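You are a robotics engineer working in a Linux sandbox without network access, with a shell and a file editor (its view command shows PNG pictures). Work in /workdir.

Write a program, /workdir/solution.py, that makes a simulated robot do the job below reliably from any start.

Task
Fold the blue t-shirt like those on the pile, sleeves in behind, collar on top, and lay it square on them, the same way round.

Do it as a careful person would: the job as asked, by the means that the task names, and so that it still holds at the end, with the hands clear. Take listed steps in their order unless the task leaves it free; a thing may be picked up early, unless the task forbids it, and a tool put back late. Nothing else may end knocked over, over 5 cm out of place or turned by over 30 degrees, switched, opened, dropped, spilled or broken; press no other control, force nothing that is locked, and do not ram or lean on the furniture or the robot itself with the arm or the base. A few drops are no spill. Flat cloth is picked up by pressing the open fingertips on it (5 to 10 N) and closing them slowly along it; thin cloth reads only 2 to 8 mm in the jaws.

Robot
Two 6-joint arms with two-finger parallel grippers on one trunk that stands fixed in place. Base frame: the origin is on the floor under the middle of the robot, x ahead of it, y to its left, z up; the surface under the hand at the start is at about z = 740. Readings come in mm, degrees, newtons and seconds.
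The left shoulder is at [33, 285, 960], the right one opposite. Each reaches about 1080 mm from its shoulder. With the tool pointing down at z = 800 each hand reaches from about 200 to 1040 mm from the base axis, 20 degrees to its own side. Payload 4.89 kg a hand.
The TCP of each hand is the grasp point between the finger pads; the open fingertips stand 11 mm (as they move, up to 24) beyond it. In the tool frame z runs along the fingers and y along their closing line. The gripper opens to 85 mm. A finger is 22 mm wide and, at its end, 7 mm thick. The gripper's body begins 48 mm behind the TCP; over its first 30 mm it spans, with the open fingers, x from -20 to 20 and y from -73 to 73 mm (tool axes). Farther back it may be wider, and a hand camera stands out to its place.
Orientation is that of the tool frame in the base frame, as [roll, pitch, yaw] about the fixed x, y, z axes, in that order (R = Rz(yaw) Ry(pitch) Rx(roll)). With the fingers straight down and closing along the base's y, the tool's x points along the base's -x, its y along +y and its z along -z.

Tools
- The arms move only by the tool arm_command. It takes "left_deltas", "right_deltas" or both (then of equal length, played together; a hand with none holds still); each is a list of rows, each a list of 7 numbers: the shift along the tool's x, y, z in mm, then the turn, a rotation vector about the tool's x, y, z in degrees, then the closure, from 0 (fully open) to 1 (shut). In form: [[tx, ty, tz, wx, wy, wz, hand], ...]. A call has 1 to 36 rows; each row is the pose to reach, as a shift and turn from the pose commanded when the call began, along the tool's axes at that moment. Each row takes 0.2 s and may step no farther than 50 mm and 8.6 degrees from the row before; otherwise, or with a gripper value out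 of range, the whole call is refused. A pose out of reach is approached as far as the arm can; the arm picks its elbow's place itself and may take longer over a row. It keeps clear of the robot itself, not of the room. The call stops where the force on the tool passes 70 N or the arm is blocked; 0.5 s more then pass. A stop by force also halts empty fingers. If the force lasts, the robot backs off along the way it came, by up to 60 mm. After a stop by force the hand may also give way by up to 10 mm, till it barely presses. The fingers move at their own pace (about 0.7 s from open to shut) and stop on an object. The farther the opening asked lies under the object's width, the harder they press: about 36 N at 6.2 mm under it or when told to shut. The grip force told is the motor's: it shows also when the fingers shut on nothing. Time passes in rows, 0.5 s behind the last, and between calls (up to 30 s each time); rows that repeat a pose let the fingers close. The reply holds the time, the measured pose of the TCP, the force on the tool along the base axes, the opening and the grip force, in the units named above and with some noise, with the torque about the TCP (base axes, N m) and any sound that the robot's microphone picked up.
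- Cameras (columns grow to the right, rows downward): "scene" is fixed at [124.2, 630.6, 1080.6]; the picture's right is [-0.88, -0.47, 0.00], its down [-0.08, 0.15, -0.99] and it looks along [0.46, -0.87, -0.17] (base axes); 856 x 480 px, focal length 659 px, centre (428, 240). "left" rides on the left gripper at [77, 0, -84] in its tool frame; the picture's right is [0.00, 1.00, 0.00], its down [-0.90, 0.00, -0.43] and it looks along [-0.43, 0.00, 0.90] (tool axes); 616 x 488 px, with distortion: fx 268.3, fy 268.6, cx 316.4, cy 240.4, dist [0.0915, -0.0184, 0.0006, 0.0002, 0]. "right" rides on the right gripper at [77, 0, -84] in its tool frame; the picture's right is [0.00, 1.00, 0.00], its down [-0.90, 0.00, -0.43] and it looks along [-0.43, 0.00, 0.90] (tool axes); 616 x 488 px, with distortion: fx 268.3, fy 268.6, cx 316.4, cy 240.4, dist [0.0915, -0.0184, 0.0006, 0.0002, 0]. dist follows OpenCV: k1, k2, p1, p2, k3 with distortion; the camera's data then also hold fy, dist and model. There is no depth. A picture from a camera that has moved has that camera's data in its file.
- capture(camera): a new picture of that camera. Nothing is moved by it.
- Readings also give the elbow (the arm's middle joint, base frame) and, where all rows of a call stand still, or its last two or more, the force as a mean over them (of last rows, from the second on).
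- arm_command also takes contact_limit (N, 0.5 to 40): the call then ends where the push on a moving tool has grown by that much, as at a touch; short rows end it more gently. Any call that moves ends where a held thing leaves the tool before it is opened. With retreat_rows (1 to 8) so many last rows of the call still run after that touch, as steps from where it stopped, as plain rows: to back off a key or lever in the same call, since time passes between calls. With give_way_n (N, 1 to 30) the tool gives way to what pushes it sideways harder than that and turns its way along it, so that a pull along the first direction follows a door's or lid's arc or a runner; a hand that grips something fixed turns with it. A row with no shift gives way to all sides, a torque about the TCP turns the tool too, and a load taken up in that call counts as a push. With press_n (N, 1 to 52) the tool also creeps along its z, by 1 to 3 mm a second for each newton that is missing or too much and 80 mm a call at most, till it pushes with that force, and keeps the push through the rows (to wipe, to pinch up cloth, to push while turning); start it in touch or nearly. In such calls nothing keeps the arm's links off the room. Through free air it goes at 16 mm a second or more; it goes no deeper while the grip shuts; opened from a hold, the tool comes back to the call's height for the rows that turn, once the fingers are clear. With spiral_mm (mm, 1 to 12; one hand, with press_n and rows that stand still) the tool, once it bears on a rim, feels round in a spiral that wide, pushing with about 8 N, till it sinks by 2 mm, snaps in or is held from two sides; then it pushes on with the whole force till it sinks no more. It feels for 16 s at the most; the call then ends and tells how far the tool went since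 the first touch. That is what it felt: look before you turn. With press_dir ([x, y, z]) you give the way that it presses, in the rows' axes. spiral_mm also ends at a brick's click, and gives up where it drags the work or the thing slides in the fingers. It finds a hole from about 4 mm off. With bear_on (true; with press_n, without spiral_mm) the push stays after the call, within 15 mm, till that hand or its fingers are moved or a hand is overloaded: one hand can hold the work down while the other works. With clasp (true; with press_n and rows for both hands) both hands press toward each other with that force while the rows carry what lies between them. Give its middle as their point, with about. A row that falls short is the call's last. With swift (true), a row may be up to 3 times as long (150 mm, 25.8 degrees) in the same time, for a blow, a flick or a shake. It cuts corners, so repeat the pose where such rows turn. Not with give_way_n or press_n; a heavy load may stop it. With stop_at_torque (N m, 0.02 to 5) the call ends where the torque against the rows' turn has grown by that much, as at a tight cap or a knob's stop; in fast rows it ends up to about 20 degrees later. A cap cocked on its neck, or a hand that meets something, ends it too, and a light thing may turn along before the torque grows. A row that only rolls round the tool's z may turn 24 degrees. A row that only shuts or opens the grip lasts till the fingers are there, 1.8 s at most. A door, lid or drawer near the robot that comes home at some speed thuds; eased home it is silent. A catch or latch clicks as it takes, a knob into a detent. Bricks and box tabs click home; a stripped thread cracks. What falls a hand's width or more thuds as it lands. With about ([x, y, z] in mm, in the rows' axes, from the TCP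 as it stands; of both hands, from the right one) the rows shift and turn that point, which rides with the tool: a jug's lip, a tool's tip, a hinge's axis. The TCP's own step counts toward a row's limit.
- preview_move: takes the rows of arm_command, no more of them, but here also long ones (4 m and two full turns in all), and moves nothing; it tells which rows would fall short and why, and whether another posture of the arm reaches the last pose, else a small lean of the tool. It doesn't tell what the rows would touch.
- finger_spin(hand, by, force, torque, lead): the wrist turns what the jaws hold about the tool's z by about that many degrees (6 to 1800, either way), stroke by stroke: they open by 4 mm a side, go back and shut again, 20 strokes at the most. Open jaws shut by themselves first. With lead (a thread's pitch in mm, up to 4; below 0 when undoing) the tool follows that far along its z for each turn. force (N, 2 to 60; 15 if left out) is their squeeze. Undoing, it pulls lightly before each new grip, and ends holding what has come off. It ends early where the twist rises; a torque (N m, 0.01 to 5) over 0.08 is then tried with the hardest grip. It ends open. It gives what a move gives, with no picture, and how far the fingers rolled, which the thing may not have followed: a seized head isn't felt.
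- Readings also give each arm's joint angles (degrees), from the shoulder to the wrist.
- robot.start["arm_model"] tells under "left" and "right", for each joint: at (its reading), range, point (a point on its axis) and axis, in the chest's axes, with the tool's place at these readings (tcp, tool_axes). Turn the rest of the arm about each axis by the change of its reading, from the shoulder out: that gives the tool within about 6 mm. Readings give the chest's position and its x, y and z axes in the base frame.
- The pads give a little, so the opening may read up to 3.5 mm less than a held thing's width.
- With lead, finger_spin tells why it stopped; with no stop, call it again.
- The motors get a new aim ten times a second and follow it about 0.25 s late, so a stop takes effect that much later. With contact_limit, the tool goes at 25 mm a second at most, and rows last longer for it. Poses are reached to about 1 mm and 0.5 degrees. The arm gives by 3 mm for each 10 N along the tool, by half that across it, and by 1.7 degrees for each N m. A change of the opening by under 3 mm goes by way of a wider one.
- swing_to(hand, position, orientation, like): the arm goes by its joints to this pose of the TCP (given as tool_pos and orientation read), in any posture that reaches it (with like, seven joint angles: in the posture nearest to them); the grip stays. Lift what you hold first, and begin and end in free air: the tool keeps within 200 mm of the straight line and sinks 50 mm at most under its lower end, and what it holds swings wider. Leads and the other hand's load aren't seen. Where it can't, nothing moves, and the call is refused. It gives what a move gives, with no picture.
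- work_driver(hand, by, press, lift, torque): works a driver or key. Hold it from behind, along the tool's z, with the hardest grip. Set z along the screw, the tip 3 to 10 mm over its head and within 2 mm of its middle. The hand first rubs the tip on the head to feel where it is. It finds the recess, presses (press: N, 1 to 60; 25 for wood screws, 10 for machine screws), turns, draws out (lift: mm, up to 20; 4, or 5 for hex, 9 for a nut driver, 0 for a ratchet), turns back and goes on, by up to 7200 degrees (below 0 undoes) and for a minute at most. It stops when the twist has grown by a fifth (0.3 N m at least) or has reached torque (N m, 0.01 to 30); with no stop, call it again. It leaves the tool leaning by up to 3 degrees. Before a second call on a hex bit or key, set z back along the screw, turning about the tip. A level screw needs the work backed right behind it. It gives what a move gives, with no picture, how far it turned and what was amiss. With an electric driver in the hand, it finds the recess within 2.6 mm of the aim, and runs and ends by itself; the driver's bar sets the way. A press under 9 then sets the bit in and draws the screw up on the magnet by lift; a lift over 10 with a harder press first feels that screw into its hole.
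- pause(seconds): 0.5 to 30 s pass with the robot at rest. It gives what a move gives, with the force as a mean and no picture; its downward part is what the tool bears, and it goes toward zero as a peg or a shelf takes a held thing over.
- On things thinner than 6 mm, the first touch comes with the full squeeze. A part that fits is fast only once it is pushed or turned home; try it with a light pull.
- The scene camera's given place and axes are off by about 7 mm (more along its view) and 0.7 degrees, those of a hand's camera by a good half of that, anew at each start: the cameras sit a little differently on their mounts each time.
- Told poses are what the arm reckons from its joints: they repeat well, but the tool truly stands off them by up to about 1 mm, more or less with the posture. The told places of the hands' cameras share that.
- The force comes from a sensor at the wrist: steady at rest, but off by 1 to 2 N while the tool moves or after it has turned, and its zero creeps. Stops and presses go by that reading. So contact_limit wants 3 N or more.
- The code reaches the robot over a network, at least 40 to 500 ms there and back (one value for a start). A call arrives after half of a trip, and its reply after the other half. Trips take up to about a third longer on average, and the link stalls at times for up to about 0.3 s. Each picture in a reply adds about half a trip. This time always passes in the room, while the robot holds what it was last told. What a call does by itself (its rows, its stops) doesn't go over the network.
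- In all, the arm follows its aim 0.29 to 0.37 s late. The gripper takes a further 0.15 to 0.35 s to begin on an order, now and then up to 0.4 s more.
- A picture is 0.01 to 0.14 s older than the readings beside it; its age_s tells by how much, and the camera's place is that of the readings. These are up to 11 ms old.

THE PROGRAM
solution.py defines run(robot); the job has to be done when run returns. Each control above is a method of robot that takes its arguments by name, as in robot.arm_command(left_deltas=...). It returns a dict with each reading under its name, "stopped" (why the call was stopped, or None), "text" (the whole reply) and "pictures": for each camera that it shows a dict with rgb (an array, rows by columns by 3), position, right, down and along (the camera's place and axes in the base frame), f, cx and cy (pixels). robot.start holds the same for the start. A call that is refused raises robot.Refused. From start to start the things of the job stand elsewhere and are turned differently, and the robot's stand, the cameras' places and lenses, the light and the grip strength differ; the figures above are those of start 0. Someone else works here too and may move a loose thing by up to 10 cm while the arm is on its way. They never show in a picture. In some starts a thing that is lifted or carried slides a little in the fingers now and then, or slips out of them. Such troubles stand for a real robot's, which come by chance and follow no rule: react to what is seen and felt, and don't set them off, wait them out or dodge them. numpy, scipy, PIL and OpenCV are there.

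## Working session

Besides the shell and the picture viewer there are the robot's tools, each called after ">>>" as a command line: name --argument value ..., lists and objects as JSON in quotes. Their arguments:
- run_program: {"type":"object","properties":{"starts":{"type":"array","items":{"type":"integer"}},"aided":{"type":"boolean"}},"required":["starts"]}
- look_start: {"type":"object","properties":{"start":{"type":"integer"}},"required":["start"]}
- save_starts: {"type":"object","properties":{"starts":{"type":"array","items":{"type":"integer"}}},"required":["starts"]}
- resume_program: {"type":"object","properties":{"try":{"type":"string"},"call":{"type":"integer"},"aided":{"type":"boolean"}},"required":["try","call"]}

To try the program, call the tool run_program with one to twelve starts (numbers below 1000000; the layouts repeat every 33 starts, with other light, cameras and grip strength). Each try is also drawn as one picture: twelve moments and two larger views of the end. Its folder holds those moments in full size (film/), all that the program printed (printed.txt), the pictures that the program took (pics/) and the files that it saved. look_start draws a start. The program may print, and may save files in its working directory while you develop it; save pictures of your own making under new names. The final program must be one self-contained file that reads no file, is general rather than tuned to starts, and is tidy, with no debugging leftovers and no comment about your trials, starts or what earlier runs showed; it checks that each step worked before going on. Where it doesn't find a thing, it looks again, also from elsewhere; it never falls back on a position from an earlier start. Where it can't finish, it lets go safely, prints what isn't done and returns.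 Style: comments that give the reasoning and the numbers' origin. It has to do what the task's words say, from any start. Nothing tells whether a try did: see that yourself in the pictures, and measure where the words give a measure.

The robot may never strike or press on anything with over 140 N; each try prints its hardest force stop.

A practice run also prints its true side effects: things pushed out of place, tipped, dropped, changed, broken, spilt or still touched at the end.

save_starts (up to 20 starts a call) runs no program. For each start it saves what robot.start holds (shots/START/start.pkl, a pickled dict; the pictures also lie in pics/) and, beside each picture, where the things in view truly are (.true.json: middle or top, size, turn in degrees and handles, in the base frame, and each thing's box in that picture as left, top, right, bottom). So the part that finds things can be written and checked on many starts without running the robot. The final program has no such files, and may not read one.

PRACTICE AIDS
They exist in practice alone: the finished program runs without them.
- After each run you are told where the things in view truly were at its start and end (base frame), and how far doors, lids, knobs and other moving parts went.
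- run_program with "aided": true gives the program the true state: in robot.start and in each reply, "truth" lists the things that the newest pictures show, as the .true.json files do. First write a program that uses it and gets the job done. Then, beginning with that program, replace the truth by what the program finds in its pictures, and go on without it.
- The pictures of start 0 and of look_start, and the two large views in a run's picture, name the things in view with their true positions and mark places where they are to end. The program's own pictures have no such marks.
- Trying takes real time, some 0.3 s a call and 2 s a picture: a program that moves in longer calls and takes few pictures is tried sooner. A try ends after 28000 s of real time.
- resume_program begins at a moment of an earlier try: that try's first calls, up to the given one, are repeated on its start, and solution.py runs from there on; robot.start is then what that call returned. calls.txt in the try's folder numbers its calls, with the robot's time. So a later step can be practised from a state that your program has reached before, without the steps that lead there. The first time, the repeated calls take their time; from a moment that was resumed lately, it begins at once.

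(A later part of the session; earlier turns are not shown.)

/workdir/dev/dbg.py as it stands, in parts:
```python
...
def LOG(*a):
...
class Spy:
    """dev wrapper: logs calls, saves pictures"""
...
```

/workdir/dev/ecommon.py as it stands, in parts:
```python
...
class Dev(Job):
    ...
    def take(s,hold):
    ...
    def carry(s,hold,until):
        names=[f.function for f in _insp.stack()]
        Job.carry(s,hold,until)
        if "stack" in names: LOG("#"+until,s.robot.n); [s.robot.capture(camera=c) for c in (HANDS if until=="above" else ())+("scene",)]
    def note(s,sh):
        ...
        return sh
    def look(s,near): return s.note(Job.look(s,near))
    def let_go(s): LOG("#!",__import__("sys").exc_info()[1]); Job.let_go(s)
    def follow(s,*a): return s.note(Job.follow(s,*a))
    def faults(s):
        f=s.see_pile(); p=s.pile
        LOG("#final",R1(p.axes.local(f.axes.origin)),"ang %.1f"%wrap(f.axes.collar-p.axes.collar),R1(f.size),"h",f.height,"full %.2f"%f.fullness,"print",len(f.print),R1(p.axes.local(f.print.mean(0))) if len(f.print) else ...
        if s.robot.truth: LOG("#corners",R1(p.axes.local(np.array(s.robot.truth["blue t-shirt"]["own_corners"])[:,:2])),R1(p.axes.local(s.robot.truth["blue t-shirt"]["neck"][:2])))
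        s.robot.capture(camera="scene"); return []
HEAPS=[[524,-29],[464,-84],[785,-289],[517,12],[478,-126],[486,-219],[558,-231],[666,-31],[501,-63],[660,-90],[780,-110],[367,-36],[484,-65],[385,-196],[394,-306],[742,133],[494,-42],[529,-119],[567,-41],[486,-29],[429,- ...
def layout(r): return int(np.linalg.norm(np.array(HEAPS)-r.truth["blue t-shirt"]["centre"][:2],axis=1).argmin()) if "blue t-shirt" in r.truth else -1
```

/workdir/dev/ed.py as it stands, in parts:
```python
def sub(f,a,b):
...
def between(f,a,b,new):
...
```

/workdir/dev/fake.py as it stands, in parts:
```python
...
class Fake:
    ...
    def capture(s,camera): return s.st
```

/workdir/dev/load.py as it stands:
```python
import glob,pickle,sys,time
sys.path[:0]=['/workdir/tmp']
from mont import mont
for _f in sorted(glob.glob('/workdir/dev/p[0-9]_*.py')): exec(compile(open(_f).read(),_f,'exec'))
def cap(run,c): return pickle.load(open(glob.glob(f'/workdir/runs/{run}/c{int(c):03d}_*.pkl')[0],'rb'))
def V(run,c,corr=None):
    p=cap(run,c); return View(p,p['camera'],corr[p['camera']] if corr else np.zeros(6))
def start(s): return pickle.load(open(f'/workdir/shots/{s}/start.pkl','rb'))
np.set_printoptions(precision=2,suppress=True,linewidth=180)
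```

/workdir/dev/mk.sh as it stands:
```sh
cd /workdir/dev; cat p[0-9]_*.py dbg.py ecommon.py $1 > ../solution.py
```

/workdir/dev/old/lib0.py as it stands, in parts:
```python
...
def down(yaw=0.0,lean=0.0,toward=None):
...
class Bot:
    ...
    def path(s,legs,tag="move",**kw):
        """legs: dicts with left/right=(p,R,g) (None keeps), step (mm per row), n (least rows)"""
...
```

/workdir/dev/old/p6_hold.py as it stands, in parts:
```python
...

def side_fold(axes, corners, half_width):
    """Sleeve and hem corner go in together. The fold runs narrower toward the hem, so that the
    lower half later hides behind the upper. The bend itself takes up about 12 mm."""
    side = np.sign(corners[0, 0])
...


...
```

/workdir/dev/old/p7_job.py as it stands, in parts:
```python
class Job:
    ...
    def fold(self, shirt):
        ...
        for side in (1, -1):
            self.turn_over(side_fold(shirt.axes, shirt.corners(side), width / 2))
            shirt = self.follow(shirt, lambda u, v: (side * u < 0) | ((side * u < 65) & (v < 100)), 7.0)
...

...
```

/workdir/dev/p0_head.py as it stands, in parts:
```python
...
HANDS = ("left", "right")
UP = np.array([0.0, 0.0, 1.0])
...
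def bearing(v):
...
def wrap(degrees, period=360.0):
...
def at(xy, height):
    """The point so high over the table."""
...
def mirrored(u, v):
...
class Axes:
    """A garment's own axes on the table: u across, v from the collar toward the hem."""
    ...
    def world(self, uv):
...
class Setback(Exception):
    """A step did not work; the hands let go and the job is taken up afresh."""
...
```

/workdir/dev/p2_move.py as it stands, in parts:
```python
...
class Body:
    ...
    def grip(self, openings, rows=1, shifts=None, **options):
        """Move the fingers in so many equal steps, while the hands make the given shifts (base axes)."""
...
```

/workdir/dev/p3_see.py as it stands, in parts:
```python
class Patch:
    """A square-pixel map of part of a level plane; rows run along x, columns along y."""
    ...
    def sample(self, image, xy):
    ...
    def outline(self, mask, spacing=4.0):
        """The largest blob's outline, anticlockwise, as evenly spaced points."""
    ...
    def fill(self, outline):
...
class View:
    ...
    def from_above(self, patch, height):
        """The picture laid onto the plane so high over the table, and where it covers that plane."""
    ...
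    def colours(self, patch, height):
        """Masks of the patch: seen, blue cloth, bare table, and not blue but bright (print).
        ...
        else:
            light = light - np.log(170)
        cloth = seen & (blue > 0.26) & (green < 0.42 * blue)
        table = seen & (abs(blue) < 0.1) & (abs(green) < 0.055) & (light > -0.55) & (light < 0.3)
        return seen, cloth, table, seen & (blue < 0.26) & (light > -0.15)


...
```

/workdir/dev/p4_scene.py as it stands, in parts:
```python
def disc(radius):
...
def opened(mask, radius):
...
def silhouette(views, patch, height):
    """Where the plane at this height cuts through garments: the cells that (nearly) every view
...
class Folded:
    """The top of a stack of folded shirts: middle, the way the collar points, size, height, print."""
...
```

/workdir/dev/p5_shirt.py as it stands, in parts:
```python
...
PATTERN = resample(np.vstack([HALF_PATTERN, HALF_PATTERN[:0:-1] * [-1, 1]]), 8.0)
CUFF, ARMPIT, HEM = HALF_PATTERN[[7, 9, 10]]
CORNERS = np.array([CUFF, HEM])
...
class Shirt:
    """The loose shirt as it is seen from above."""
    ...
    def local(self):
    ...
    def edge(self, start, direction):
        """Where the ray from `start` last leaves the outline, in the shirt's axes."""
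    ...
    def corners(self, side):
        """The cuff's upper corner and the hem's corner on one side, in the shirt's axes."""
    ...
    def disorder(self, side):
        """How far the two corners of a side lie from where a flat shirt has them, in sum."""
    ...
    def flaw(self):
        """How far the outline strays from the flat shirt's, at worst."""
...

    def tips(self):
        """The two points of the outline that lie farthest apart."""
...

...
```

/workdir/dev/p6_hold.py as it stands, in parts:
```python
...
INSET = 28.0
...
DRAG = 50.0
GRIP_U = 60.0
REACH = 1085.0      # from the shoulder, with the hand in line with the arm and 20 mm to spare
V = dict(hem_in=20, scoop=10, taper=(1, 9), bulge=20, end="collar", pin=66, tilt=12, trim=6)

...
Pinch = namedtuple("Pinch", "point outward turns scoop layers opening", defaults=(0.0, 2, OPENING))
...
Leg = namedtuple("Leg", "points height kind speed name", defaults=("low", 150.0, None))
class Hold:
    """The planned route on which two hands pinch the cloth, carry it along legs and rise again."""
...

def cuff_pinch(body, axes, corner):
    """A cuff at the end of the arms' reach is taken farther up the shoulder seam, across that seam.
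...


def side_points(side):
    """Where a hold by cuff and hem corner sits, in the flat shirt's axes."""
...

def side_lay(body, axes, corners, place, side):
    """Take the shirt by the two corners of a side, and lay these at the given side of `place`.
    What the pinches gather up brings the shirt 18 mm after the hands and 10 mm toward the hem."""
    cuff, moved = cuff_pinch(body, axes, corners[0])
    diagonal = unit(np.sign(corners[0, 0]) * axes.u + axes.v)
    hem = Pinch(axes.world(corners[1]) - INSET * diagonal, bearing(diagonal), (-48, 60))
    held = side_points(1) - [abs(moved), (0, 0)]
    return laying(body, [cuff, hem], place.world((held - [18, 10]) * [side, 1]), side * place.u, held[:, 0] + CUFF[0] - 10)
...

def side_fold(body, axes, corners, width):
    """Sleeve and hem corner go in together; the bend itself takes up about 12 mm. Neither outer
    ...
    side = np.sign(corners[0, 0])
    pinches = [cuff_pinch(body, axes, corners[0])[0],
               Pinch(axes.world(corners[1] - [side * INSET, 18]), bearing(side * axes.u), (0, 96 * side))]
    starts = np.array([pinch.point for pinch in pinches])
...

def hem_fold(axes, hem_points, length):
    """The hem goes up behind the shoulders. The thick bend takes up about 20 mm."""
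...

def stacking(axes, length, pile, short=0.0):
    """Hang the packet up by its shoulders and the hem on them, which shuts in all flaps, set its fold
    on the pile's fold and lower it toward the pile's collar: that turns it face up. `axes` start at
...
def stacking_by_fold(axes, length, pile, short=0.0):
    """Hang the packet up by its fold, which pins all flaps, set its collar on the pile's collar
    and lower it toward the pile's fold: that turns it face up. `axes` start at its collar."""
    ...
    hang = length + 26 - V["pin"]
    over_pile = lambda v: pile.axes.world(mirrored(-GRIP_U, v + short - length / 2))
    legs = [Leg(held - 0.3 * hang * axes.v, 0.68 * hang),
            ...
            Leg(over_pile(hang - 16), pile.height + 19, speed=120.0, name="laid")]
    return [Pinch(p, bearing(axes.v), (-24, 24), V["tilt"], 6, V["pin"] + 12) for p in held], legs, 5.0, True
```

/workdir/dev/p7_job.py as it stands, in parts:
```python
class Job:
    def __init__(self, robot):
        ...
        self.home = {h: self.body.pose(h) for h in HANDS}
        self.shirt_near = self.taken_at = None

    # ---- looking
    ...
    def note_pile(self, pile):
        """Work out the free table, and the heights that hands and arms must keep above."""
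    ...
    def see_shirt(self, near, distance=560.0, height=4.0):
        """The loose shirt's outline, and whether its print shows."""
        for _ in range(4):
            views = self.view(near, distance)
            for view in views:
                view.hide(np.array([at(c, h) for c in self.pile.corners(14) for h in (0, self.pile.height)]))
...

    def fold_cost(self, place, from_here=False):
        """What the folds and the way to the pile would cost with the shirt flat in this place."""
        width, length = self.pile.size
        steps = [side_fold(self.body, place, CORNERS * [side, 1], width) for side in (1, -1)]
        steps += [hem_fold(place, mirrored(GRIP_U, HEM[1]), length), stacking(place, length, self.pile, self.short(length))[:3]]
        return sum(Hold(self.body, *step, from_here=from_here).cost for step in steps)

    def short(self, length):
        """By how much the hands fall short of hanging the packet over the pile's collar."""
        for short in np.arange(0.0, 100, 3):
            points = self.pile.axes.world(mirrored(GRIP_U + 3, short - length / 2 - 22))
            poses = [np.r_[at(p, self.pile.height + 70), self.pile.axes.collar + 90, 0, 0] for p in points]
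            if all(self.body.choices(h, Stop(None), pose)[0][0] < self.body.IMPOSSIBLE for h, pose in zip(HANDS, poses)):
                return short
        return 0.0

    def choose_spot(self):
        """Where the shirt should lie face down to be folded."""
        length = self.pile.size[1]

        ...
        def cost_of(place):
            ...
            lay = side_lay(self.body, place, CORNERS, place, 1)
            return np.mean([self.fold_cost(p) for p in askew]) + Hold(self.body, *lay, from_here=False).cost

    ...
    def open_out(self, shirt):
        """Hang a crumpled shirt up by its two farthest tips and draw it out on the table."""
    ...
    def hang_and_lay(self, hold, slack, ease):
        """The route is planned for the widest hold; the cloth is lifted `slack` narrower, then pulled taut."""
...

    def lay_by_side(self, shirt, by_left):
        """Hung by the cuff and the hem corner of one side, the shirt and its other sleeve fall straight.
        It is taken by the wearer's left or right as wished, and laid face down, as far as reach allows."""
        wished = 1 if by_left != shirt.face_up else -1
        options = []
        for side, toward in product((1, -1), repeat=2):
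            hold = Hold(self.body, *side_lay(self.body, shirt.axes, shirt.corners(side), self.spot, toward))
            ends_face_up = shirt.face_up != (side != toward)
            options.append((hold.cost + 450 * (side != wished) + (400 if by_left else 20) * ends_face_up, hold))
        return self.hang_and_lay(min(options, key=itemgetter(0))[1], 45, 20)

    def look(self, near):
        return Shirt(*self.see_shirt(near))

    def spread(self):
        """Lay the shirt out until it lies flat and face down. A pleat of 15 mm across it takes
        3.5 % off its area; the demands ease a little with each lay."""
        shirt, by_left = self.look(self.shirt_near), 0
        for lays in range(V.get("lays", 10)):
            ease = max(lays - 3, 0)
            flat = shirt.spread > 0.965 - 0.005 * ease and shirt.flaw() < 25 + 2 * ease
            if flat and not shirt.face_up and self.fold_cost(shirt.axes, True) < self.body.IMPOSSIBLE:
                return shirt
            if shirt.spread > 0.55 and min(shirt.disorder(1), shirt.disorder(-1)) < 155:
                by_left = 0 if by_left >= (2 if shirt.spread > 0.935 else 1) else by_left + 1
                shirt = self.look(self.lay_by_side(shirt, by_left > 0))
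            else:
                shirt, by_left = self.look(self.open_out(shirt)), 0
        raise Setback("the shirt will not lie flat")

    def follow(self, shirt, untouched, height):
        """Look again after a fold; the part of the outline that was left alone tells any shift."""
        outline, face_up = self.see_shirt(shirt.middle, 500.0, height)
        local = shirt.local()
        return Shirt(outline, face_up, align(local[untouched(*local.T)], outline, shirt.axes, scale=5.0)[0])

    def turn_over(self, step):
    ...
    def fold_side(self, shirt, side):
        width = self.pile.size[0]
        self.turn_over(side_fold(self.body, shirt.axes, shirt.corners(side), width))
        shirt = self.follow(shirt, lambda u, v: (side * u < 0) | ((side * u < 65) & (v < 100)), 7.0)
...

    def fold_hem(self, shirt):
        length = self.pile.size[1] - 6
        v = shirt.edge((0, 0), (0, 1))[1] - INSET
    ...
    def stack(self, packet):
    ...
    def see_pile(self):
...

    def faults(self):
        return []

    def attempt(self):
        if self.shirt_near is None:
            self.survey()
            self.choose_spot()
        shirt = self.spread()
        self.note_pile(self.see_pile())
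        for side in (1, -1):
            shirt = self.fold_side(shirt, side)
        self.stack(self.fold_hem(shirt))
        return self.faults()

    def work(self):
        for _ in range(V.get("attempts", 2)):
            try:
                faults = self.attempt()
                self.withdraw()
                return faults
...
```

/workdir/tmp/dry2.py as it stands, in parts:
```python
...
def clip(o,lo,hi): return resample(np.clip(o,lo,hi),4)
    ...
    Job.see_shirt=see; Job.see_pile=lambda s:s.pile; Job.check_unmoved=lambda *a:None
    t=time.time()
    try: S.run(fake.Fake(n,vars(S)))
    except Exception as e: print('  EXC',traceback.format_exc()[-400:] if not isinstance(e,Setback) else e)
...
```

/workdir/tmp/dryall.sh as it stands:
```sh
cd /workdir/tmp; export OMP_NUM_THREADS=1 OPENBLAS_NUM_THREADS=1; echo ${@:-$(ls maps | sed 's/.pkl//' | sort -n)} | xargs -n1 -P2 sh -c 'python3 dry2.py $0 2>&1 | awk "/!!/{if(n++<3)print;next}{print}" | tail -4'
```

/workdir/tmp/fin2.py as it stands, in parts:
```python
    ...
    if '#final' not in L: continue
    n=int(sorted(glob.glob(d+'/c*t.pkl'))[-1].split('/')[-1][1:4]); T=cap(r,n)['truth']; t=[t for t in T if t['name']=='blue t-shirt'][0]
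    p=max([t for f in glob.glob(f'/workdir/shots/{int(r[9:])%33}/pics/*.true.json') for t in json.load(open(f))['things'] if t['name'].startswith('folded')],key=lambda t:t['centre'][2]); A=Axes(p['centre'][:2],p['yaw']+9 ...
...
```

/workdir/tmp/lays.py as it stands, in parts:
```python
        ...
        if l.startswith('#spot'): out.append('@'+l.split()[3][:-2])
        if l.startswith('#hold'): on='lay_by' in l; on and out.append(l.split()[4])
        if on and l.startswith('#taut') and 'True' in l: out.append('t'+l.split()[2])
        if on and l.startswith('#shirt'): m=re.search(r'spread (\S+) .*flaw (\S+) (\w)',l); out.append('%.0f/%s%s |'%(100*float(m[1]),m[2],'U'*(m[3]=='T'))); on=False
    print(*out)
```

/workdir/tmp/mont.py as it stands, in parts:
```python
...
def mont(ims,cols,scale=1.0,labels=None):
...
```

View /workdir/tmp/a.png

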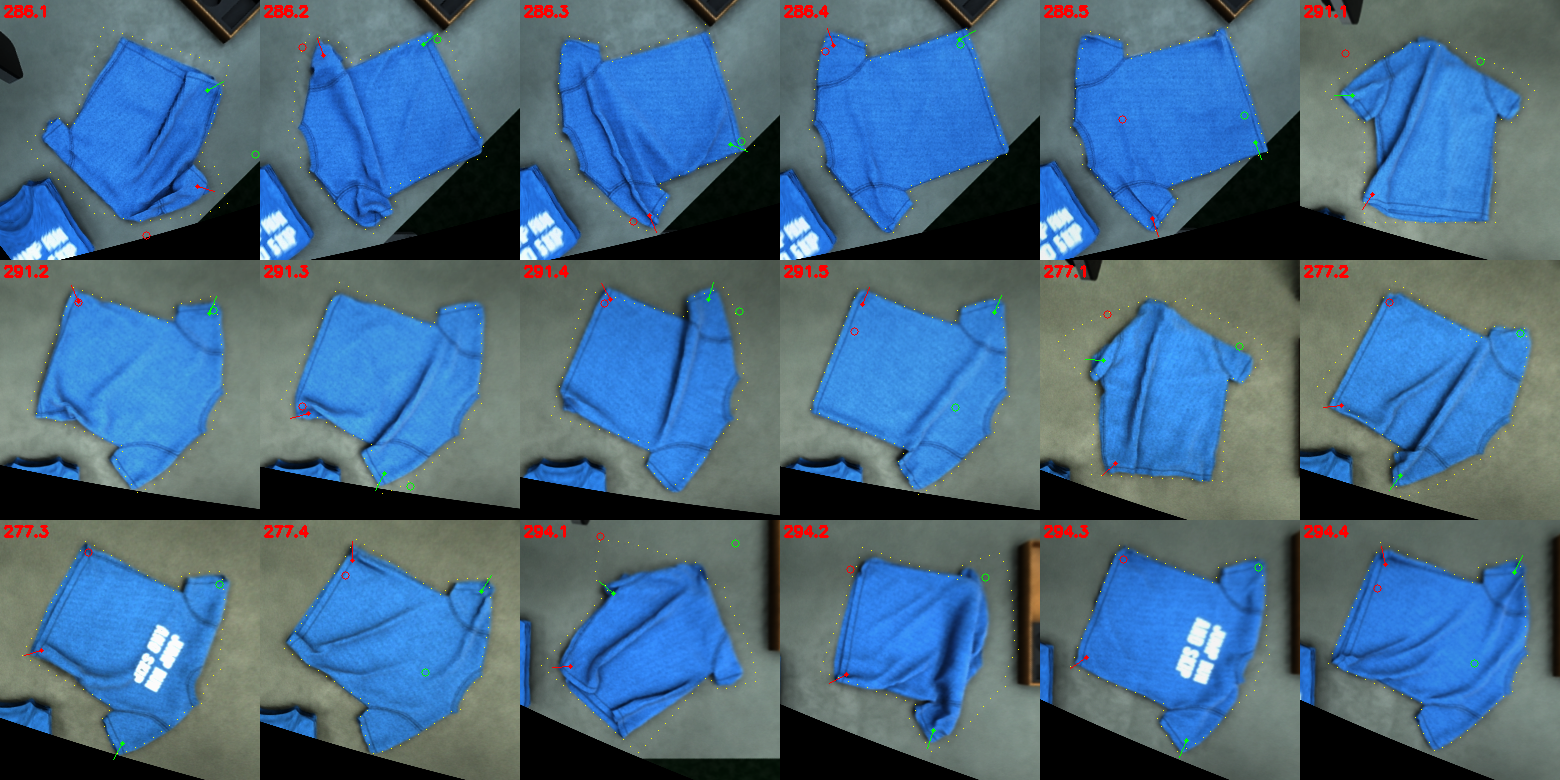

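```bash
cd /workdir/tmp; cat > t.py <<'E'
exec(open('/workdir/dev/load.py').read())
r='028_start286'; d=f'/workdir/runs/{r}/'; corr=pickle.load(open(d+'corr.pk','rb')); f=sorted(glob.glob(d+'s[0-9]*.pk'))[4]; n=int(f[-6:-3]); s=pickle.load(open(f,'rb'))
P=Patch(s['outline'].mean(0),400,2.); ims=[]
for c in(n-1,n):
    v=V(r,c,corr); m=v.colours(P,4); ims+=[cv2.resize(v.rgb[...,::-1],(400,400)),(np.dstack([m[1],m[2],m[0]])*200).astype('u1')]
cv2.imwrite('a.png',mont(ims,4,1,['']*4))
E
rm -f a.png; python t.py
```

```text
(no output)
```

View /workdir/tmp/a.png

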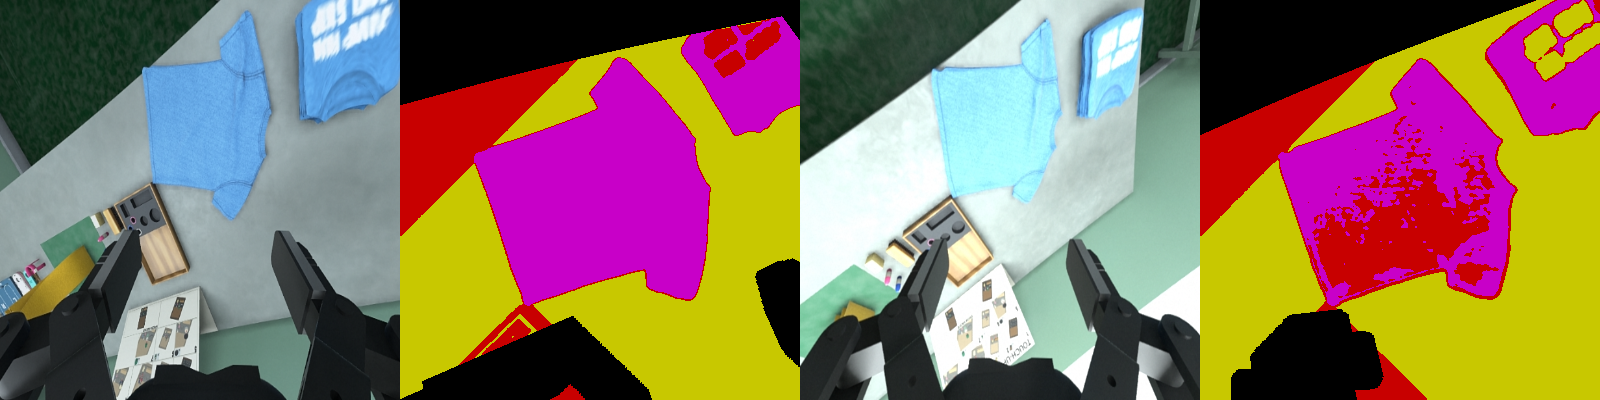

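```bash
cd /workdir/tmp; cat > t.py <<'E'
exec(open('/workdir/dev/load.py').read())
import re
R=[]
for d in sorted(glob.glob('/workdir/runs/02[5678]_start*')):
    r=d.split('/')[-1]; corr=pickle.load(open(d+'/corr.pk','rb'))
    for m in re.finditer(r'#shirt (\d+) .*spread (\S+) .* (False) L',open(d+'/log.txt').read()):
        n=int(m[1]); 
        if float(m[2])<.9 and not(r=='028_start286' and m[2]=='0.668'): continue
        s=pickle.load(open(d+'/s%03d.pk'%n,'rb')); P=Patch(s['outline'].mean(0),480,4.); o=s['outline']
        if m[2]=='0.668': o=P.outline(V(r,n-1,corr).colours(P,4)[1])
        ins=cv2.erode(P.fill(o).astype('u1'),disc(3))>0; ring=(cv2.dilate(P.fill(o).astype('u1'),disc(6))>0)&~(cv2.dilate(P.fill(o).astype('u1'),disc(3))>0)
        for c in(n-1,n):
            v=V(r,c,corr); image,seen=v.from_above(P,4); log=np.log(cv2.GaussianBlur(image.astype("f4"),(0,0),0.5)+12)
            blue, green, light = log[..., 2] - log[..., 0], log[..., 1] - log[..., ::2].mean(2), log.mean(2)
            grey = seen & (abs(blue) < 0.25) & (abs(green) < 0.1) & (light > np.log(85)); cast=np.median(blue[grey])
            blue, green, light = (c - np.median(c[grey]) for c in (blue, green, light)); i=ins&seen
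            R.append((np.percentile(blue[i],1),np.percentile((green/blue)[i],99),np.percentile(blue[ring&seen],90),cast,*np.percentile(image[i],95,axis=0),*np.percentile(image[ring&seen],70,axis=0),int(r[9:]),c))
R=np.array(R); print(len(R)); print(R[np.argsort(R[:,0])[:10]]); print(np.percentile(R,[0,5,50,95,100],axis=0)[:,:10])
E
python t.py
```

```text
152
[[  0.01   0.07   0.7    0.   122.   187.   246.   164.   172.   172.   233.   133.  ]
 [  0.01   0.06   0.34  -0.05 124.   182.   239.   173.   172.   166.   233.   132.  ]
 [  0.27   0.44   0.03   0.06 177.   255.   255.   225.   245.   242.   286.    89.  ]
 [  0.35   0.19   0.01   0.03 158.   219.   253.   195.   202.   202.   178.    72.  ]
 [  0.36   0.23   0.01   0.07 153.   226.   255.   202.   219.   220.   170.    51.  ]
 [  0.36   0.27   0.01   0.06 158.   230.   255.   210.   223.   223.   176.    76.  ]
 [  0.37   0.27   0.01  -0.05 179.   249.   255.   235.   238.   223.   281.    84.  ]
 [  0.38   0.25   0.01   0.08 152.   223.   255.   193.   207.   212.   262.    73.  ]
 [  0.38   0.26   0.02   0.06 157.   234.   255.   201.   218.   216.   286.    72.  ]
 [  0.38   0.29   0.01   0.04 159.   235.   255.   205.   218.   216.   285.    78.  ]]
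[[  0.01   0.05   0.    -0.14  82.   134.   174.   114.   121.   116.  ]
 [  0.38   0.06   0.01  -0.09 100.2  159.65 213.   143.75 147.65 142.55]
 [  0.58   0.08   0.01   0.   126.   193.5  247.5  173.5  182.   174.5 ]
 [  0.68   0.24   0.02   0.08 154.   229.45 255.   206.23 216.9  213.8 ]
 [  0.7    0.44   0.7    0.12 179.   255.   255.   235.   245.   242.  ]]/workdir/tmp/t.py:17: RuntimeWarning: divide by zero encountered in divide
  R.append((np.percentile(blue[i],1),np.percentile((green/blue)[i],99),np.percentile(blue[ring&seen],90),cast,*np.percentile(image[i],95,axis=0),*np.percentile(image[ring&seen],70,axis=0),int(r[9:]),c))
```

```bash
cd /workdir/tmp; cat > t.py <<'E'
exec(open('/workdir/dev/load.py').read())
import re
R=[];ims=[]
for d in sorted(glob.glob('/workdir/runs/02[678]_start*')):
    r=d.split('/')[-1]; L=open(d+'/log.txt').read(); corr=pickle.load(open(d+'/corr.pk','rb'))
    if '#final' not in L: continue
    S=sorted(glob.glob(d+'/s[0-9]*.pk')); s=pickle.load(open(S[-4],'rb')); n=int(S[-4][-6:-3]); A=Axes(s['origin'],s['collar'])
    s2=pickle.load(open(S[-2],'rb')); sh=Shirt(s2['outline'],False,Axes(s2['origin'],s2['collar'])); tp=9 if '#V c' in L else 17
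    w=[np.mean([sh.edge((0,v),(q,0))[0]*q-(92-np.interp(v,(115,432),(1,tp))) for v in range(200,400,20)]) for q in(-1,1)]
    class q: xy=A.world(np.stack(np.meshgrid(np.arange(180,-180,-2.),np.arange(0,440,2.)),-1))
    out=[]
    for c in(n-1,n):
        im=np.log(V(r,c,corr).from_above(q,4)[0][...,0]+12.); b=(cv2.GaussianBlur(im,(0,0),2)-cv2.GaussianBlur(im,(0,0),6)); out.append(b)
    b=np.mean(out,0); z=b[35:195,25:155]; R.append((1000*z.std(),100*(z<-.04).mean(),*w,int(r[9:]))); ims.append(cv2.resize(np.dstack([np.clip(128+900*b,0,255).astype('u1')]*3),None,fx=.7,fy=.7))
R=np.array(R); o=np.argsort(R[:,0]); print(np.corrcoef(R[:,0],R[:,2]+R[:,3])[0,1])
cv2.imwrite('a.png',mont([ims[i] for i in o],13,1,['%d %.0f %.0f:%.0f'%tuple(R[i,[4,0,2,3]]) for i in o]))
E
rm -f a.png; python t.py
```

```text
0.6266167975667979
```

View /workdir/tmp/a.png

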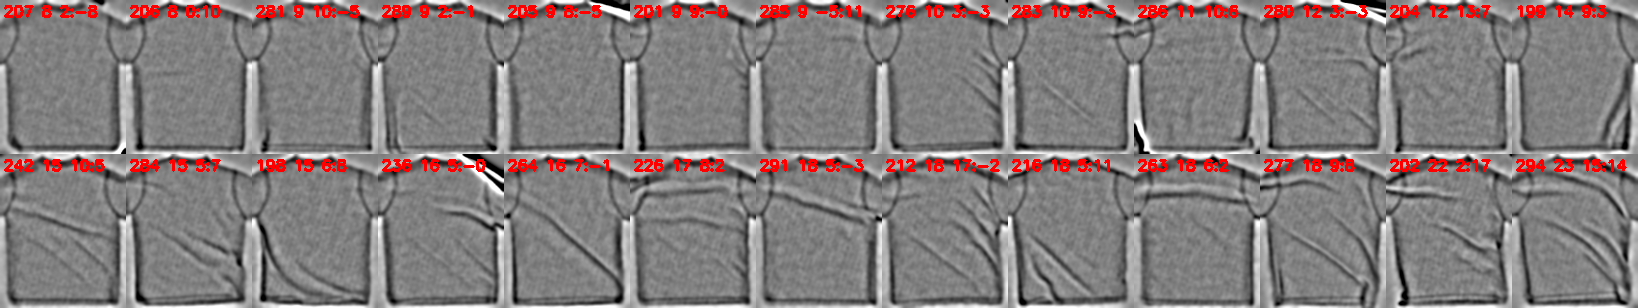

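```bash
cd /workdir/tmp; cat > t.py <<'E'
exec(open('/workdir/dev/load.py').read())
import re
I=lambda x:str(np.rint(x).astype(int).tolist()).replace(' ','')
for d in sorted(glob.glob('/workdir/runs/02[678]_start*')):
    r=d.split('/')[-1]; L=open(d+'/log.txt').read(); corr=pickle.load(open(d+'/corr.pk','rb'))
    if '#final' not in L: continue
    C=[int(f.split('/')[-1][1:4]) for f in sorted(glob.glob(d+'/c*t.pkl'))]; n=int(sorted(glob.glob(d+'/s[0-9]*.pk'))[-4][-6:-3]); k=C.index(n); near=np.array(eval(re.search(r'#pile (\[.*?\])',L)[1]),float)
    B=[V(r,c,corr) for c in C[k+1:k+5]]; F=[V(r,c,corr) for c in C[-4:]]; p=Folded(B,near); t=Folded(F,near); P=Patch(near,200,2.)
    def ext(views):
        o=[p.axes.local(P.outline(opened(silhouette([v],P,p.height+5)[0],2)&P.fill(p.corners(45)))) for v in views[:2]]
        return np.array([o[0][:,0].max(),-o[1][:,0].min(),-np.mean([x[:,1].min() for x in o]),np.mean([x[:,1].max() for x in o])])-np.repeat(p.size/2,2)
    c=p.axes.local(t.outline); box=np.array([np.percentile(c[:,0],85),-np.percentile(c[:,0],15),-c[:,1].min(),c[:,1].max()])-np.repeat(p.size/2,2)
    print(r[9:],I(p.size),'before',I(ext(B)),'after',I(ext(F)),'top',I(box),t.height-p.height,'%.2f'%t.fullness,'%.2f'%(len(t.print)/len(p.print)),I(p.axes.local(t.print.mean(0))-p.axes.local(p.print.mean(0))))
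E
python t.py
```

```text
198 [185,221] before [2,4,-4,-5] after [8,16,15,17] top [1,6,4,10] 30 0.92 0.92 [-9,-21]
199 [187,220] before [2,5,-3,-4] after [6,36,10,25] top [0,12,-5,15] 36 0.86 0.92 [-6,-18]
201 [185,221] before [4,7,-4,-3] after [3,15,17,20] top [-1,0,2,11] 39 0.92 0.90 [-9,-21]
202 [185,222] before [3,6,-5,-4] after [7,23,15,24] top [4,10,1,11] 33 0.92 0.95 [-13,-20]
204 [183,219] before [2,8,20,-5] after [20,25,10,23] top [5,12,2,14] 33 0.92 0.93 [-10,-27]
205 [186,220] before [2,4,-6,-2] after [6,4,12,14] top [2,-4,-3,7] 36 0.92 0.94 [-7,-22]
206 [184,219] before [2,5,-4,-4] after [2,15,13,13] top [0,4,1,5] 33 0.93 0.97 [-5,-28]
207 [182,218] before [3,8,-5,-4] after [17,8,2,9] top [3,-5,-11,1] 36 0.90 0.87 [-7,-13]
212 [187,222] before [2,4,-4,-4] after [11,6,18,19] top [6,-3,5,10] 36 0.87 0.76 [-2,-12]
216 [181,217] before [3,10,-5,-4] after [16,11,9,15] top [5,8,0,9] 27 0.92 0.93 [-7,-15]
226 [185,220] before [2,5,-4,-4] after [2,19,12,16] top [0,0,0,8] 36 0.90 0.87 [-8,-17]
236 [183,218] before [2,8,-4,-4] after [2,8,6,8] top [-1,0,-9,1] 33 0.92 0.90 [-13,-10]
242 [184,219] before [2,5,-4,-4] after [2,7,8,12] top [0,0,-5,4] 33 0.92 0.94 [-11,-16]
263 [187,221] before [2,5,-4,-4] after [25,12,12,9] top [1,-4,-2,1] 36 0.90 0.93 [-8,-24]
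264 [186,221] before [2,5,-5,-4] after [4,8,14,-4] top [-10,-5,1,-17] 36 0.76 0.42 [-10,-21]
276 [186,220] before [2,5,-4,-4] after [3,5,32,-4] top [-2,-3,22,-21] 36 0.74 0.45 [-11,-20]
277 [187,222] before [3,6,-4,-4] after [18,5,-3,10] top [10,-18,-12,2] 36 0.81 0.71 [20,-5]
280 [185,220] before [3,6,-4,-4] after [8,7,22,-5] top [-4,-4,14,-17] 33 0.81 0.69 [-17,-20]
281 [186,222] before [2,6,-3,-4] after [9,10,19,10] top [2,1,7,2] 33 0.92 0.82 [-14,-20]
283 [185,221] before [3,5,-4,-4] after [2,15,26,-4] top [-24,-2,16,-19] 33 0.78 0.52 [-39,-17]
284 [185,220] before [2,6,-4,-4] after [12,6,39,-4] top [3,-3,31,-62] 30 0.86 0.32 [-3,-47]
285 [186,221] before [2,7,-5,-4] after [3,6,1,22] top [-5,-8,-7,13] 36 0.93 0.84 [0,-17]
286 [184,219] before [3,18,-8,0] after [17,18,10,3] top [8,3,-11,-4] 30 0.90 0.90 [-1,0]
289 [185,221] before [2,5,-4,-4] after [16,7,-4,13] top [2,-4,-10,6] 33 0.89 0.82 [-6,-12]
291 [186,221] before [2,6,-4,-4] after [2,8,26,-4] top [-10,-7,16,-41] 36 0.74 0.36 [-12,-33]
294 [187,221] before [2,3,-4,-4] after [15,30,16,19] top [8,-1,1,10] 36 0.90 0.89 [-5,-23]
```

```bash
cd /workdir/dev; grep -h '#hold \(fold_side\|fold_hem\|stack\)' ../runs/02[68]*/log.txt | awk '{print $2,$5}' | sort | uniq -c | tr -s ' ' | tr '\n' ';'; cat > /tmp/e.py <<'E'
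import sys; sys.path.insert(0,'/workdir/dev')
from ed import *
f='p3_see.py'
sub(f,'''        cloth = seen & (blue > 0.26) & (green < 0.42 * blue)
''','''        glaring = (image[..., 2] > 250) & (image[..., 0] < 225)     # overexposed, the cloth turns pale cyan
        cloth = seen & np.where(glaring, (blue > 0.17) & (green < 0.7 * blue), (blue > 0.26) & (green < 0.42 * blue))
''')
sub(f,'seen & (blue < 0.26) & (light','seen & ~cloth & (blue < 0.26) & (light')
f='p5_shirt.py'
sub(f,'''    def tips(self):''','''    def wrinkles(self, views):
        """How much the body's shading varies over 10 to 30 mm, per mille; the knit alone gives about 9."""
        patch = Patch(self.middle, 300, 2.0)
        body = (abs(self.axes.local(patch.xy) - (0, 230)) < (130, 160)).all(-1)
        total, count = 0.0, 0
        for view in views:
            image, seen = view.from_above(patch, 4.0)
            red, seen = np.log(image[..., 0] + 12.0), cv2.erode(seen.astype("u1"), disc(8))
            total, count = total + seen * (cv2.GaussianBlur(red, (0, 0), 2) - cv2.GaussianBlur(red, (0, 0), 6)), count + seen
        return 1000 * (total / np.maximum(count, 1))[body].std()

    def tips(self):''')
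f='p6_hold.py'
between(f,'V = dict(','\n','V = dict(hem_in=20, scoop=10, taper=(4, 22), bulge=28, pin=40, tilt=9, trim=2, out=16, wider=0, drag=50)')
between(f,'def cuff_pinch','def side_points','''def cuff_pinch(axes, corner, turns):
    side = np.sign(corner[0])
    return Pinch(axes.world(corner + [-side * INSET, 4]), bearing(side * axes.u), side * np.array(turns))


''')
sub(f,'cuff, moved = cuff_pinch(body, axes, corners[0])','cuff = cuff_pinch(axes, corners[0], (-72, 36))')
sub(f,'held = side_points(1) - [abs(moved), (0, 0)]','held = side_points(1) + np.array([(0, -0.5), (0, 0.5)]) * V["wider"]')
sub(f,'def side_fold(body, axes,','def side_fold(axes,')
sub(f,'cuff_pinch(body, axes, corners[0])[0]','cuff_pinch(axes, corners[0], (-36, 24))')
sub(f,'(0, 96 * side)','(0, 36 * side)')
sub(f,'''def hem_fold(''','''def near_side(axes):
    """The side of a flat shirt that lies toward the robot."""
    return 1 if axes.u @ axes.world((0, HEM[1] / 2)) < 0 else -1


def sliding(axes, way):
    """Shut fingertips on the folded near side draw the shirt along: it slips more easily on the table
    than under them."""
    side = near_side(axes)
    points = axes.world([(side * 60, 70), (side * 45, 390)])
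    presses = [Pinch(p, bearing(p) + 90, (-48, 48), layers=0, opening=0.0) for p in points]
    return presses, [Leg(points, 4, "pinch"), Leg(points + side * way * axes.u, 4, "pinch")], 4.0


def hem_fold(''')
between(f,'def stacking(axes','    """Hang the packet up by its fold','def stacking(axes, length, pile, short=0.0):\n')
between(f,'    over_pile = lambda v:','    return [Pinch(p, bearing(axes.v), (-24, 24)','''    over_pile = lambda v: pile.axes.world(mirrored(-GRIP_U, max(v, short - V["out"]) - length / 2))
    legs = [Leg(held - 0.3 * hang * axes.v, 0.68 * hang),
            Leg(held - 0.8 * hang * axes.v, hang + 20),
            Leg(held - 0.8 * hang * axes.v, hang + pile.height + 40, name="hung"),
            Leg(over_pile(-V["out"]), hang + pile.height + 40, speed=180.0, name="above"),
            Leg(over_pile(-V["out"]), hang + pile.height, speed=100.0),
            Leg(over_pile(22 - V["out"]), hang - 12 + pile.height, speed=100.0),
            Leg(over_pile(62 - V["out"] + V["bulge"]), hang - 58 + pile.height, speed=120.0),
            Leg(over_pile(hang - 76 + V["bulge"]), 70 + pile.height, speed=120.0),
            Leg(over_pile(hang - 22 + max(short - V["out"], 0)), pile.height + 19, speed=120.0, name="laid")]
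''')
f='p7_job.py'
sub(f,'''        self.shirt_near = self.taken_at = None
''','''        self.shirt_near = self.taken_at = self.views = None
''')
sub(f,'''            views = self.view(near, distance)
''','''            views = self.views = self.view(near, distance)
''')
between(f,'    def fold_cost','    def short','''    def fold_cost(self, place, from_here=False):
        """What the folds and the way to the pile would cost with the shirt flat in this place, and how far
        it had best be drawn toward the robot once its near side is folded in."""
        (width, length), side = self.pile.size, near_side(place)
        cost = lambda *steps: sum(Hold(self.body, *step[:3], from_here=from_here).cost for step in steps)

        def rest(axes):
            return cost(side_fold(axes, CORNERS * [-side, 1], width), hem_fold(axes, mirrored(GRIP_U, HEM[1]), length),
                        stacking(axes, length, self.pile, self.short(length)))

        best = (rest(place), 0)
        half_folded = np.minimum(PATTERN, (width / 2, np.inf)) * [side, 1]
        rooms = [self.map.sample(self.room, place.world(half_folded + [side * way, 0])).min() for way in range(0, 161, 20)]
        way = 20 * np.sum(np.minimum.accumulate(rooms)[1:] >= min(rooms[0], 30))
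        if best[0] > 150 and way:
            best = min(best, (80 + cost(sliding(place, way)) + rest(Axes(place.world((side * way, 0)), place.collar)), way))
        return cost(side_fold(place, CORNERS * [side, 1], width)) + best[0], best[1]

''')
sub(f,'''mirrored(GRIP_U + 3, short - length / 2 - 22))
            poses = [np.r_[at(p, self.pile.height + 70),''','''mirrored(GRIP_U, short - length / 2 - V["out"]))
            poses = [np.r_[at(p, length + self.pile.height + 26),''')
sub(f,'self.fold_cost(p) for','self.fold_cost(p)[0] for')
between(f,'    def lay_by_side','    def follow(','''    def lay_by_side(self, shirt, by_left):
        """Hung by the cuff and the hem corner of one side, the shirt and its other sleeve fall straight.
        It is taken by the wearer's left or right as wished, and laid face down, as far as reach allows.
        Gives where it lies then, and whether it was taken by the left."""
        left = -1 if shirt.face_up else 1
        options = []
        for side, toward in product((1, -1), repeat=2):
            hold = Hold(self.body, *side_lay(self.body, shirt.axes, shirt.corners(side), self.spot, toward))
            ends_face_up = shirt.face_up != (side != toward)
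            cost = hold.cost + 450 * ((side == left) != by_left) + (400 if side == left else 40) * ends_face_up
            options.append((cost, hold, side == left))
        _, hold, by_left = min(options, key=itemgetter(0))
        return self.hang_and_lay(hold, 45 + V["wider"], 20 - V["wider"] / 2), by_left

    def look(self, near):
        return Shirt(*self.see_shirt(near))

    def spread(self):
        """Lay the shirt out until it lies flat and face down. A pleat of 15 mm across it takes
        3.5 % off its area; the demands ease a little with each lay."""
        shirt, in_a_row = self.look(self.shirt_near), 0
        for lays in range(V.get("lays", 10)):
            ease = max(lays - 3, 0)
            if (shirt.spread > 0.965 - 0.005 * ease and shirt.flaw() < 25 + 2 * ease and not shirt.face_up
                    and shirt.wrinkles(self.views) < 13.5 + 2 * ease):
                cost, way = self.fold_cost(shirt.axes, True)
                if cost < self.body.IMPOSSIBLE:
                    return shirt, way
            if shirt.spread > 0.55 and min(shirt.disorder(1), shirt.disorder(-1)) < 155:
                near, by_left = self.lay_by_side(shirt, in_a_row < (2 if shirt.spread > 0.935 else 1))
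            else:
                near, by_left = self.open_out(shirt), False
            shirt, in_a_row = self.look(near), (in_a_row + 1) * by_left
        raise Setback("the shirt will not lie flat")

''')
sub(f,'side_fold(self.body, shirt.axes,','side_fold(shirt.axes,')
sub(f,'''    def fold_hem(self, shirt):
        length = self.pile.size[1] - 6''','''    def draw_near(self, shirt, way):
        body, shift = self.body, near_side(shirt.axes) * way * shirt.axes.u
        self.take(Hold(body, *sliding(shirt.axes, way), True))
        self.taken_at = None
        for move in (np.r_[shift, 0], 80 * UP):
            body.grip(dict(body.opening), int(np.linalg.norm(move) // 18), {h: move for h in HANDS})
        moved = Shirt(shirt.outline + shift, False, Axes(shirt.axes.origin + shift, shirt.axes.collar))
        moved = self.follow(moved, lambda u, v: abs(u) < HEM[0] + 10, 7.0)
        if moved.spread < shirt.spread - 0.04:
            raise Setback("the shirt crumpled as it was drawn nearer")
        return moved

    def fold_hem(self, shirt):
        length = self.pile.size[1] - V["trim"]''')
sub(f,'''        shirt = self.spread()
        self.note_pile(self.see_pile())
        for side in (1, -1):
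            shirt = self.fold_side(shirt, side)
        self.stack(self.fold_hem(shirt))''','''        shirt, way = self.spread()
        self.note_pile(self.see_pile())
        side = near_side(shirt.axes)
        shirt = self.fold_side(shirt, side)
        if way:
            shirt = self.draw_near(shirt, way)
        self.stack(self.fold_hem(self.fold_side(shirt, -side)))''')
sub(f,'''    def faults(self):
        return []
''','''    def faults(self):
        """What is amiss with the shirt on the pile. The limits are those of a neat fold."""
        pile, views = self.pile, self.pile_views()
        top = Folded(views, pile.axes.origin)
        if top.height < pile.height + 15:
            raise Setback("the shirt has not come to lie on the pile")
        u, v = pile.axes.local(top.outline).T
        edges = np.array([np.percentile(u, 85), -np.percentile(u, 15), -v.min(), v.max()])
        # A flap low at a side shows only from that side; seen so, a neat side bulges by 6 mm too.
        patch = Patch(pile.axes.origin, 200, 2.0)
        sides = [opened(view.colours(patch, pile.height + 5)[1], 2) & patch.fill(pile.corners(45)) for view in views[:2]]
        juts = [np.max(s * pile.axes.local(patch.xy[cloth])[:, 0], initial=0) - edge - 6 for s, cloth, edge in zip((1, -1), sides, edges)]
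        checks = {"its edges lie over 25 mm off the pile's": abs(edges - np.repeat(pile.size / 2, 2)).max() > 25,
                  "it is not smooth and square": top.fullness < 0.84 or top.height > pile.height + 48,
                  "it does not lie face up, the same way round": (len(top.print) < 0.6 * len(pile.print)
                                                                  or abs(wrap(top.axes.collar - pile.axes.collar)) > 10),
                  "cloth sticks out by over 15 mm": max(juts) > 15}
        return [fault for fault, found in checks.items() if found]
''')
f='ecommon.py'
sub(f,'''    def look(s,near): return s.note(Job.look(s,near))''','''    def look(s,near): sh=Job.look(s,near); LOG("#wr %.1f"%sh.wrinkles(s.views)); return s.note(sh)
    def lay_by_side(s,sh,l):
        global DRAG
        s.vary(); DRAG=V["drag"]; r=Job.lay_by_side(s,sh,l); LOG("#lay","B" if r[1] else "A",V["wider"],V["drag"]); return r
    def vary(s): pass
    def pile_views(s): s.pv=Job.pile_views(s); return s.pv''')
sub(f,'f=s.see_pile(); p=s.pile','r=Job.faults(s); LOG("#! faults",r); p=s.pile; f=Folded(s.pv,p.axes.origin)')
sub(f,'''s.robot.capture(camera="scene"); return []''','''s.robot.capture(camera="scene"); return r''')
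sub(f,'''[s.robot.capture(camera=c) for c in (HANDS if until=="above" else ())+("scene",)]''','''until=="above" and s.robot.capture(camera="scene")''')
E
python /tmp/e.py; cat > e22.py <<'E'
def run(robot):
    r=Spy(robot); n=layout(r); rng=np.random.default_rng(n+1); hard=n in(2,7,10,15,22,29,31)
    V.update(lays=8,attempts=1,out=(16,26)[n%2]); LOG("#V",V["out"])
    Dev.vary=lambda s:V.update(wider=int(rng.choice([8,16,24])),drag=50 if hard else int(rng.choice([50,85])))
    Dev(r).work()
E
sh mk.sh e22.py; cd ../tmp; python - <<'E'
s=open('dry2.py').read()
s=s.replace("    t=time.time()\n","""    Shirt.wrinkles=lambda s,v:9.; Dev.faults=lambda s:[]
    if 'DN' not in globals(): DN=Job.draw_near
    def dn(s,sh,way): W['a']=Axes(W['a'].world((near_side(sh.axes)*way,0)),W['a'].collar); W['o']=W['a'].world(W['l']); LOG('#hold draw d%d'%way); return DN(s,sh,way)
    Job.draw_near=dn
    t=time.time()
""")
open('dry2.py','w').write(s)
s=open('lays.py').read()
s=s.replace("        if on and l.startswith('#shirt')","        if l.startswith('#lay'): out.append(l[5:-1].replace(' ','_'))\n        if on and l.startswith('#wr'): out.append('w%.0f'%float(l[4:]))\n        if on and l.startswith('#shirt')").replace("on and out.append(l.split()[4])","on and re.search('[1-9]',l.split()[4]) and out.append(l.split()[4])")
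open('lays.py','w').write(s)
E
time SEED=1 sh dryall.sh 2 10 15 31 22 7 3 9 23 28
```

```text
 1 fold_hem l-10,r0; 2 fold_hem l-36,r36; 3 fold_hem l0,r0; 1 fold_hem l0,r10; 14 fold_hem r0,l0; 1 fold_hem r0,l36; 1 fold_hem r10,l0; 1 fold_side l-0,r-0; 1 fold_side l0,r-48; 6 fold_side l0,r0; 1 fold_side r-48,l0; 1 fold_side r0,l-34; 25 fold_side r0,l0; 2 fold_side r0,l36; 3 fold_side r0,l45; 1 fold_side r0,l56; 1 fold_side r0,l60; 1 fold_side r0,l68; 2 fold_side r12,l0; 1 fold_side r24,l0; 1 fold_side r24,l68; 1 fold_side r36,l0;2 168s [1069, 14] 330.0 cpu 100.6 15.4 46.6 69.9 68.8 64.1 29.0 d60 13.4 38.8 15.9 67.3 t=247.4
10 201s [842, -269] 260.0 cpu 156.4 12.3 45.0 18.1 17.2 1.7 d60 0.5 17.2 34.8 10.9 t=226.2
15 82s [804, -170] 260.0 cpu 65.1 17.5 26.0 1.6 d160 0.4 2.0 27.9 65.6 t=173.2
31 115s [834, -384] 280.0 cpu 96.5 12.4 22.4 1.2 d80 0.6 4.6 26.1 84.5 t=167.8
  !! right spare [-2.] spin [95.] [1015.   60. 1168.]
Setback: the cloth is out of reach.
22 84s [771, 448] 90.0 cpu 76.7 17.1 39.3 1.2 11.2 43.7 1147.8 t=125.2
    #why 13 hung low [('right', 'reach', 1)] gap 79 [[862, 429, 1045, -164, 5, 26], [744, 446, 1045, 16, 45, 63]]
3 17s [631, -245] 260.0 cpu 5.3 1.9 1.9 1.1 1.2 14.6 10.8 t=138.8
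7 45s [638, 185] 110.0 cpu 36.7 4.3 18.2 1.1 1.5 22.5 10.6 t=154.4
9 23s [719, -352] 260.0 cpu 16.4 4.6 5.8 1.2 7.5 27.3 17.7 t=143.6
23 17s [701, -401] 270.0 cpu 10.9 4.9 3.4 1.2 2.6 23.1 25.0 t=141.6
28 12s [571, -362] 240.0 cpu 6.2 4.4 5.5 1.1 8.0 7.3 7.2 t=150.0
real	6m28.912s
user	12m39.320s
sys	0m1.844s
```

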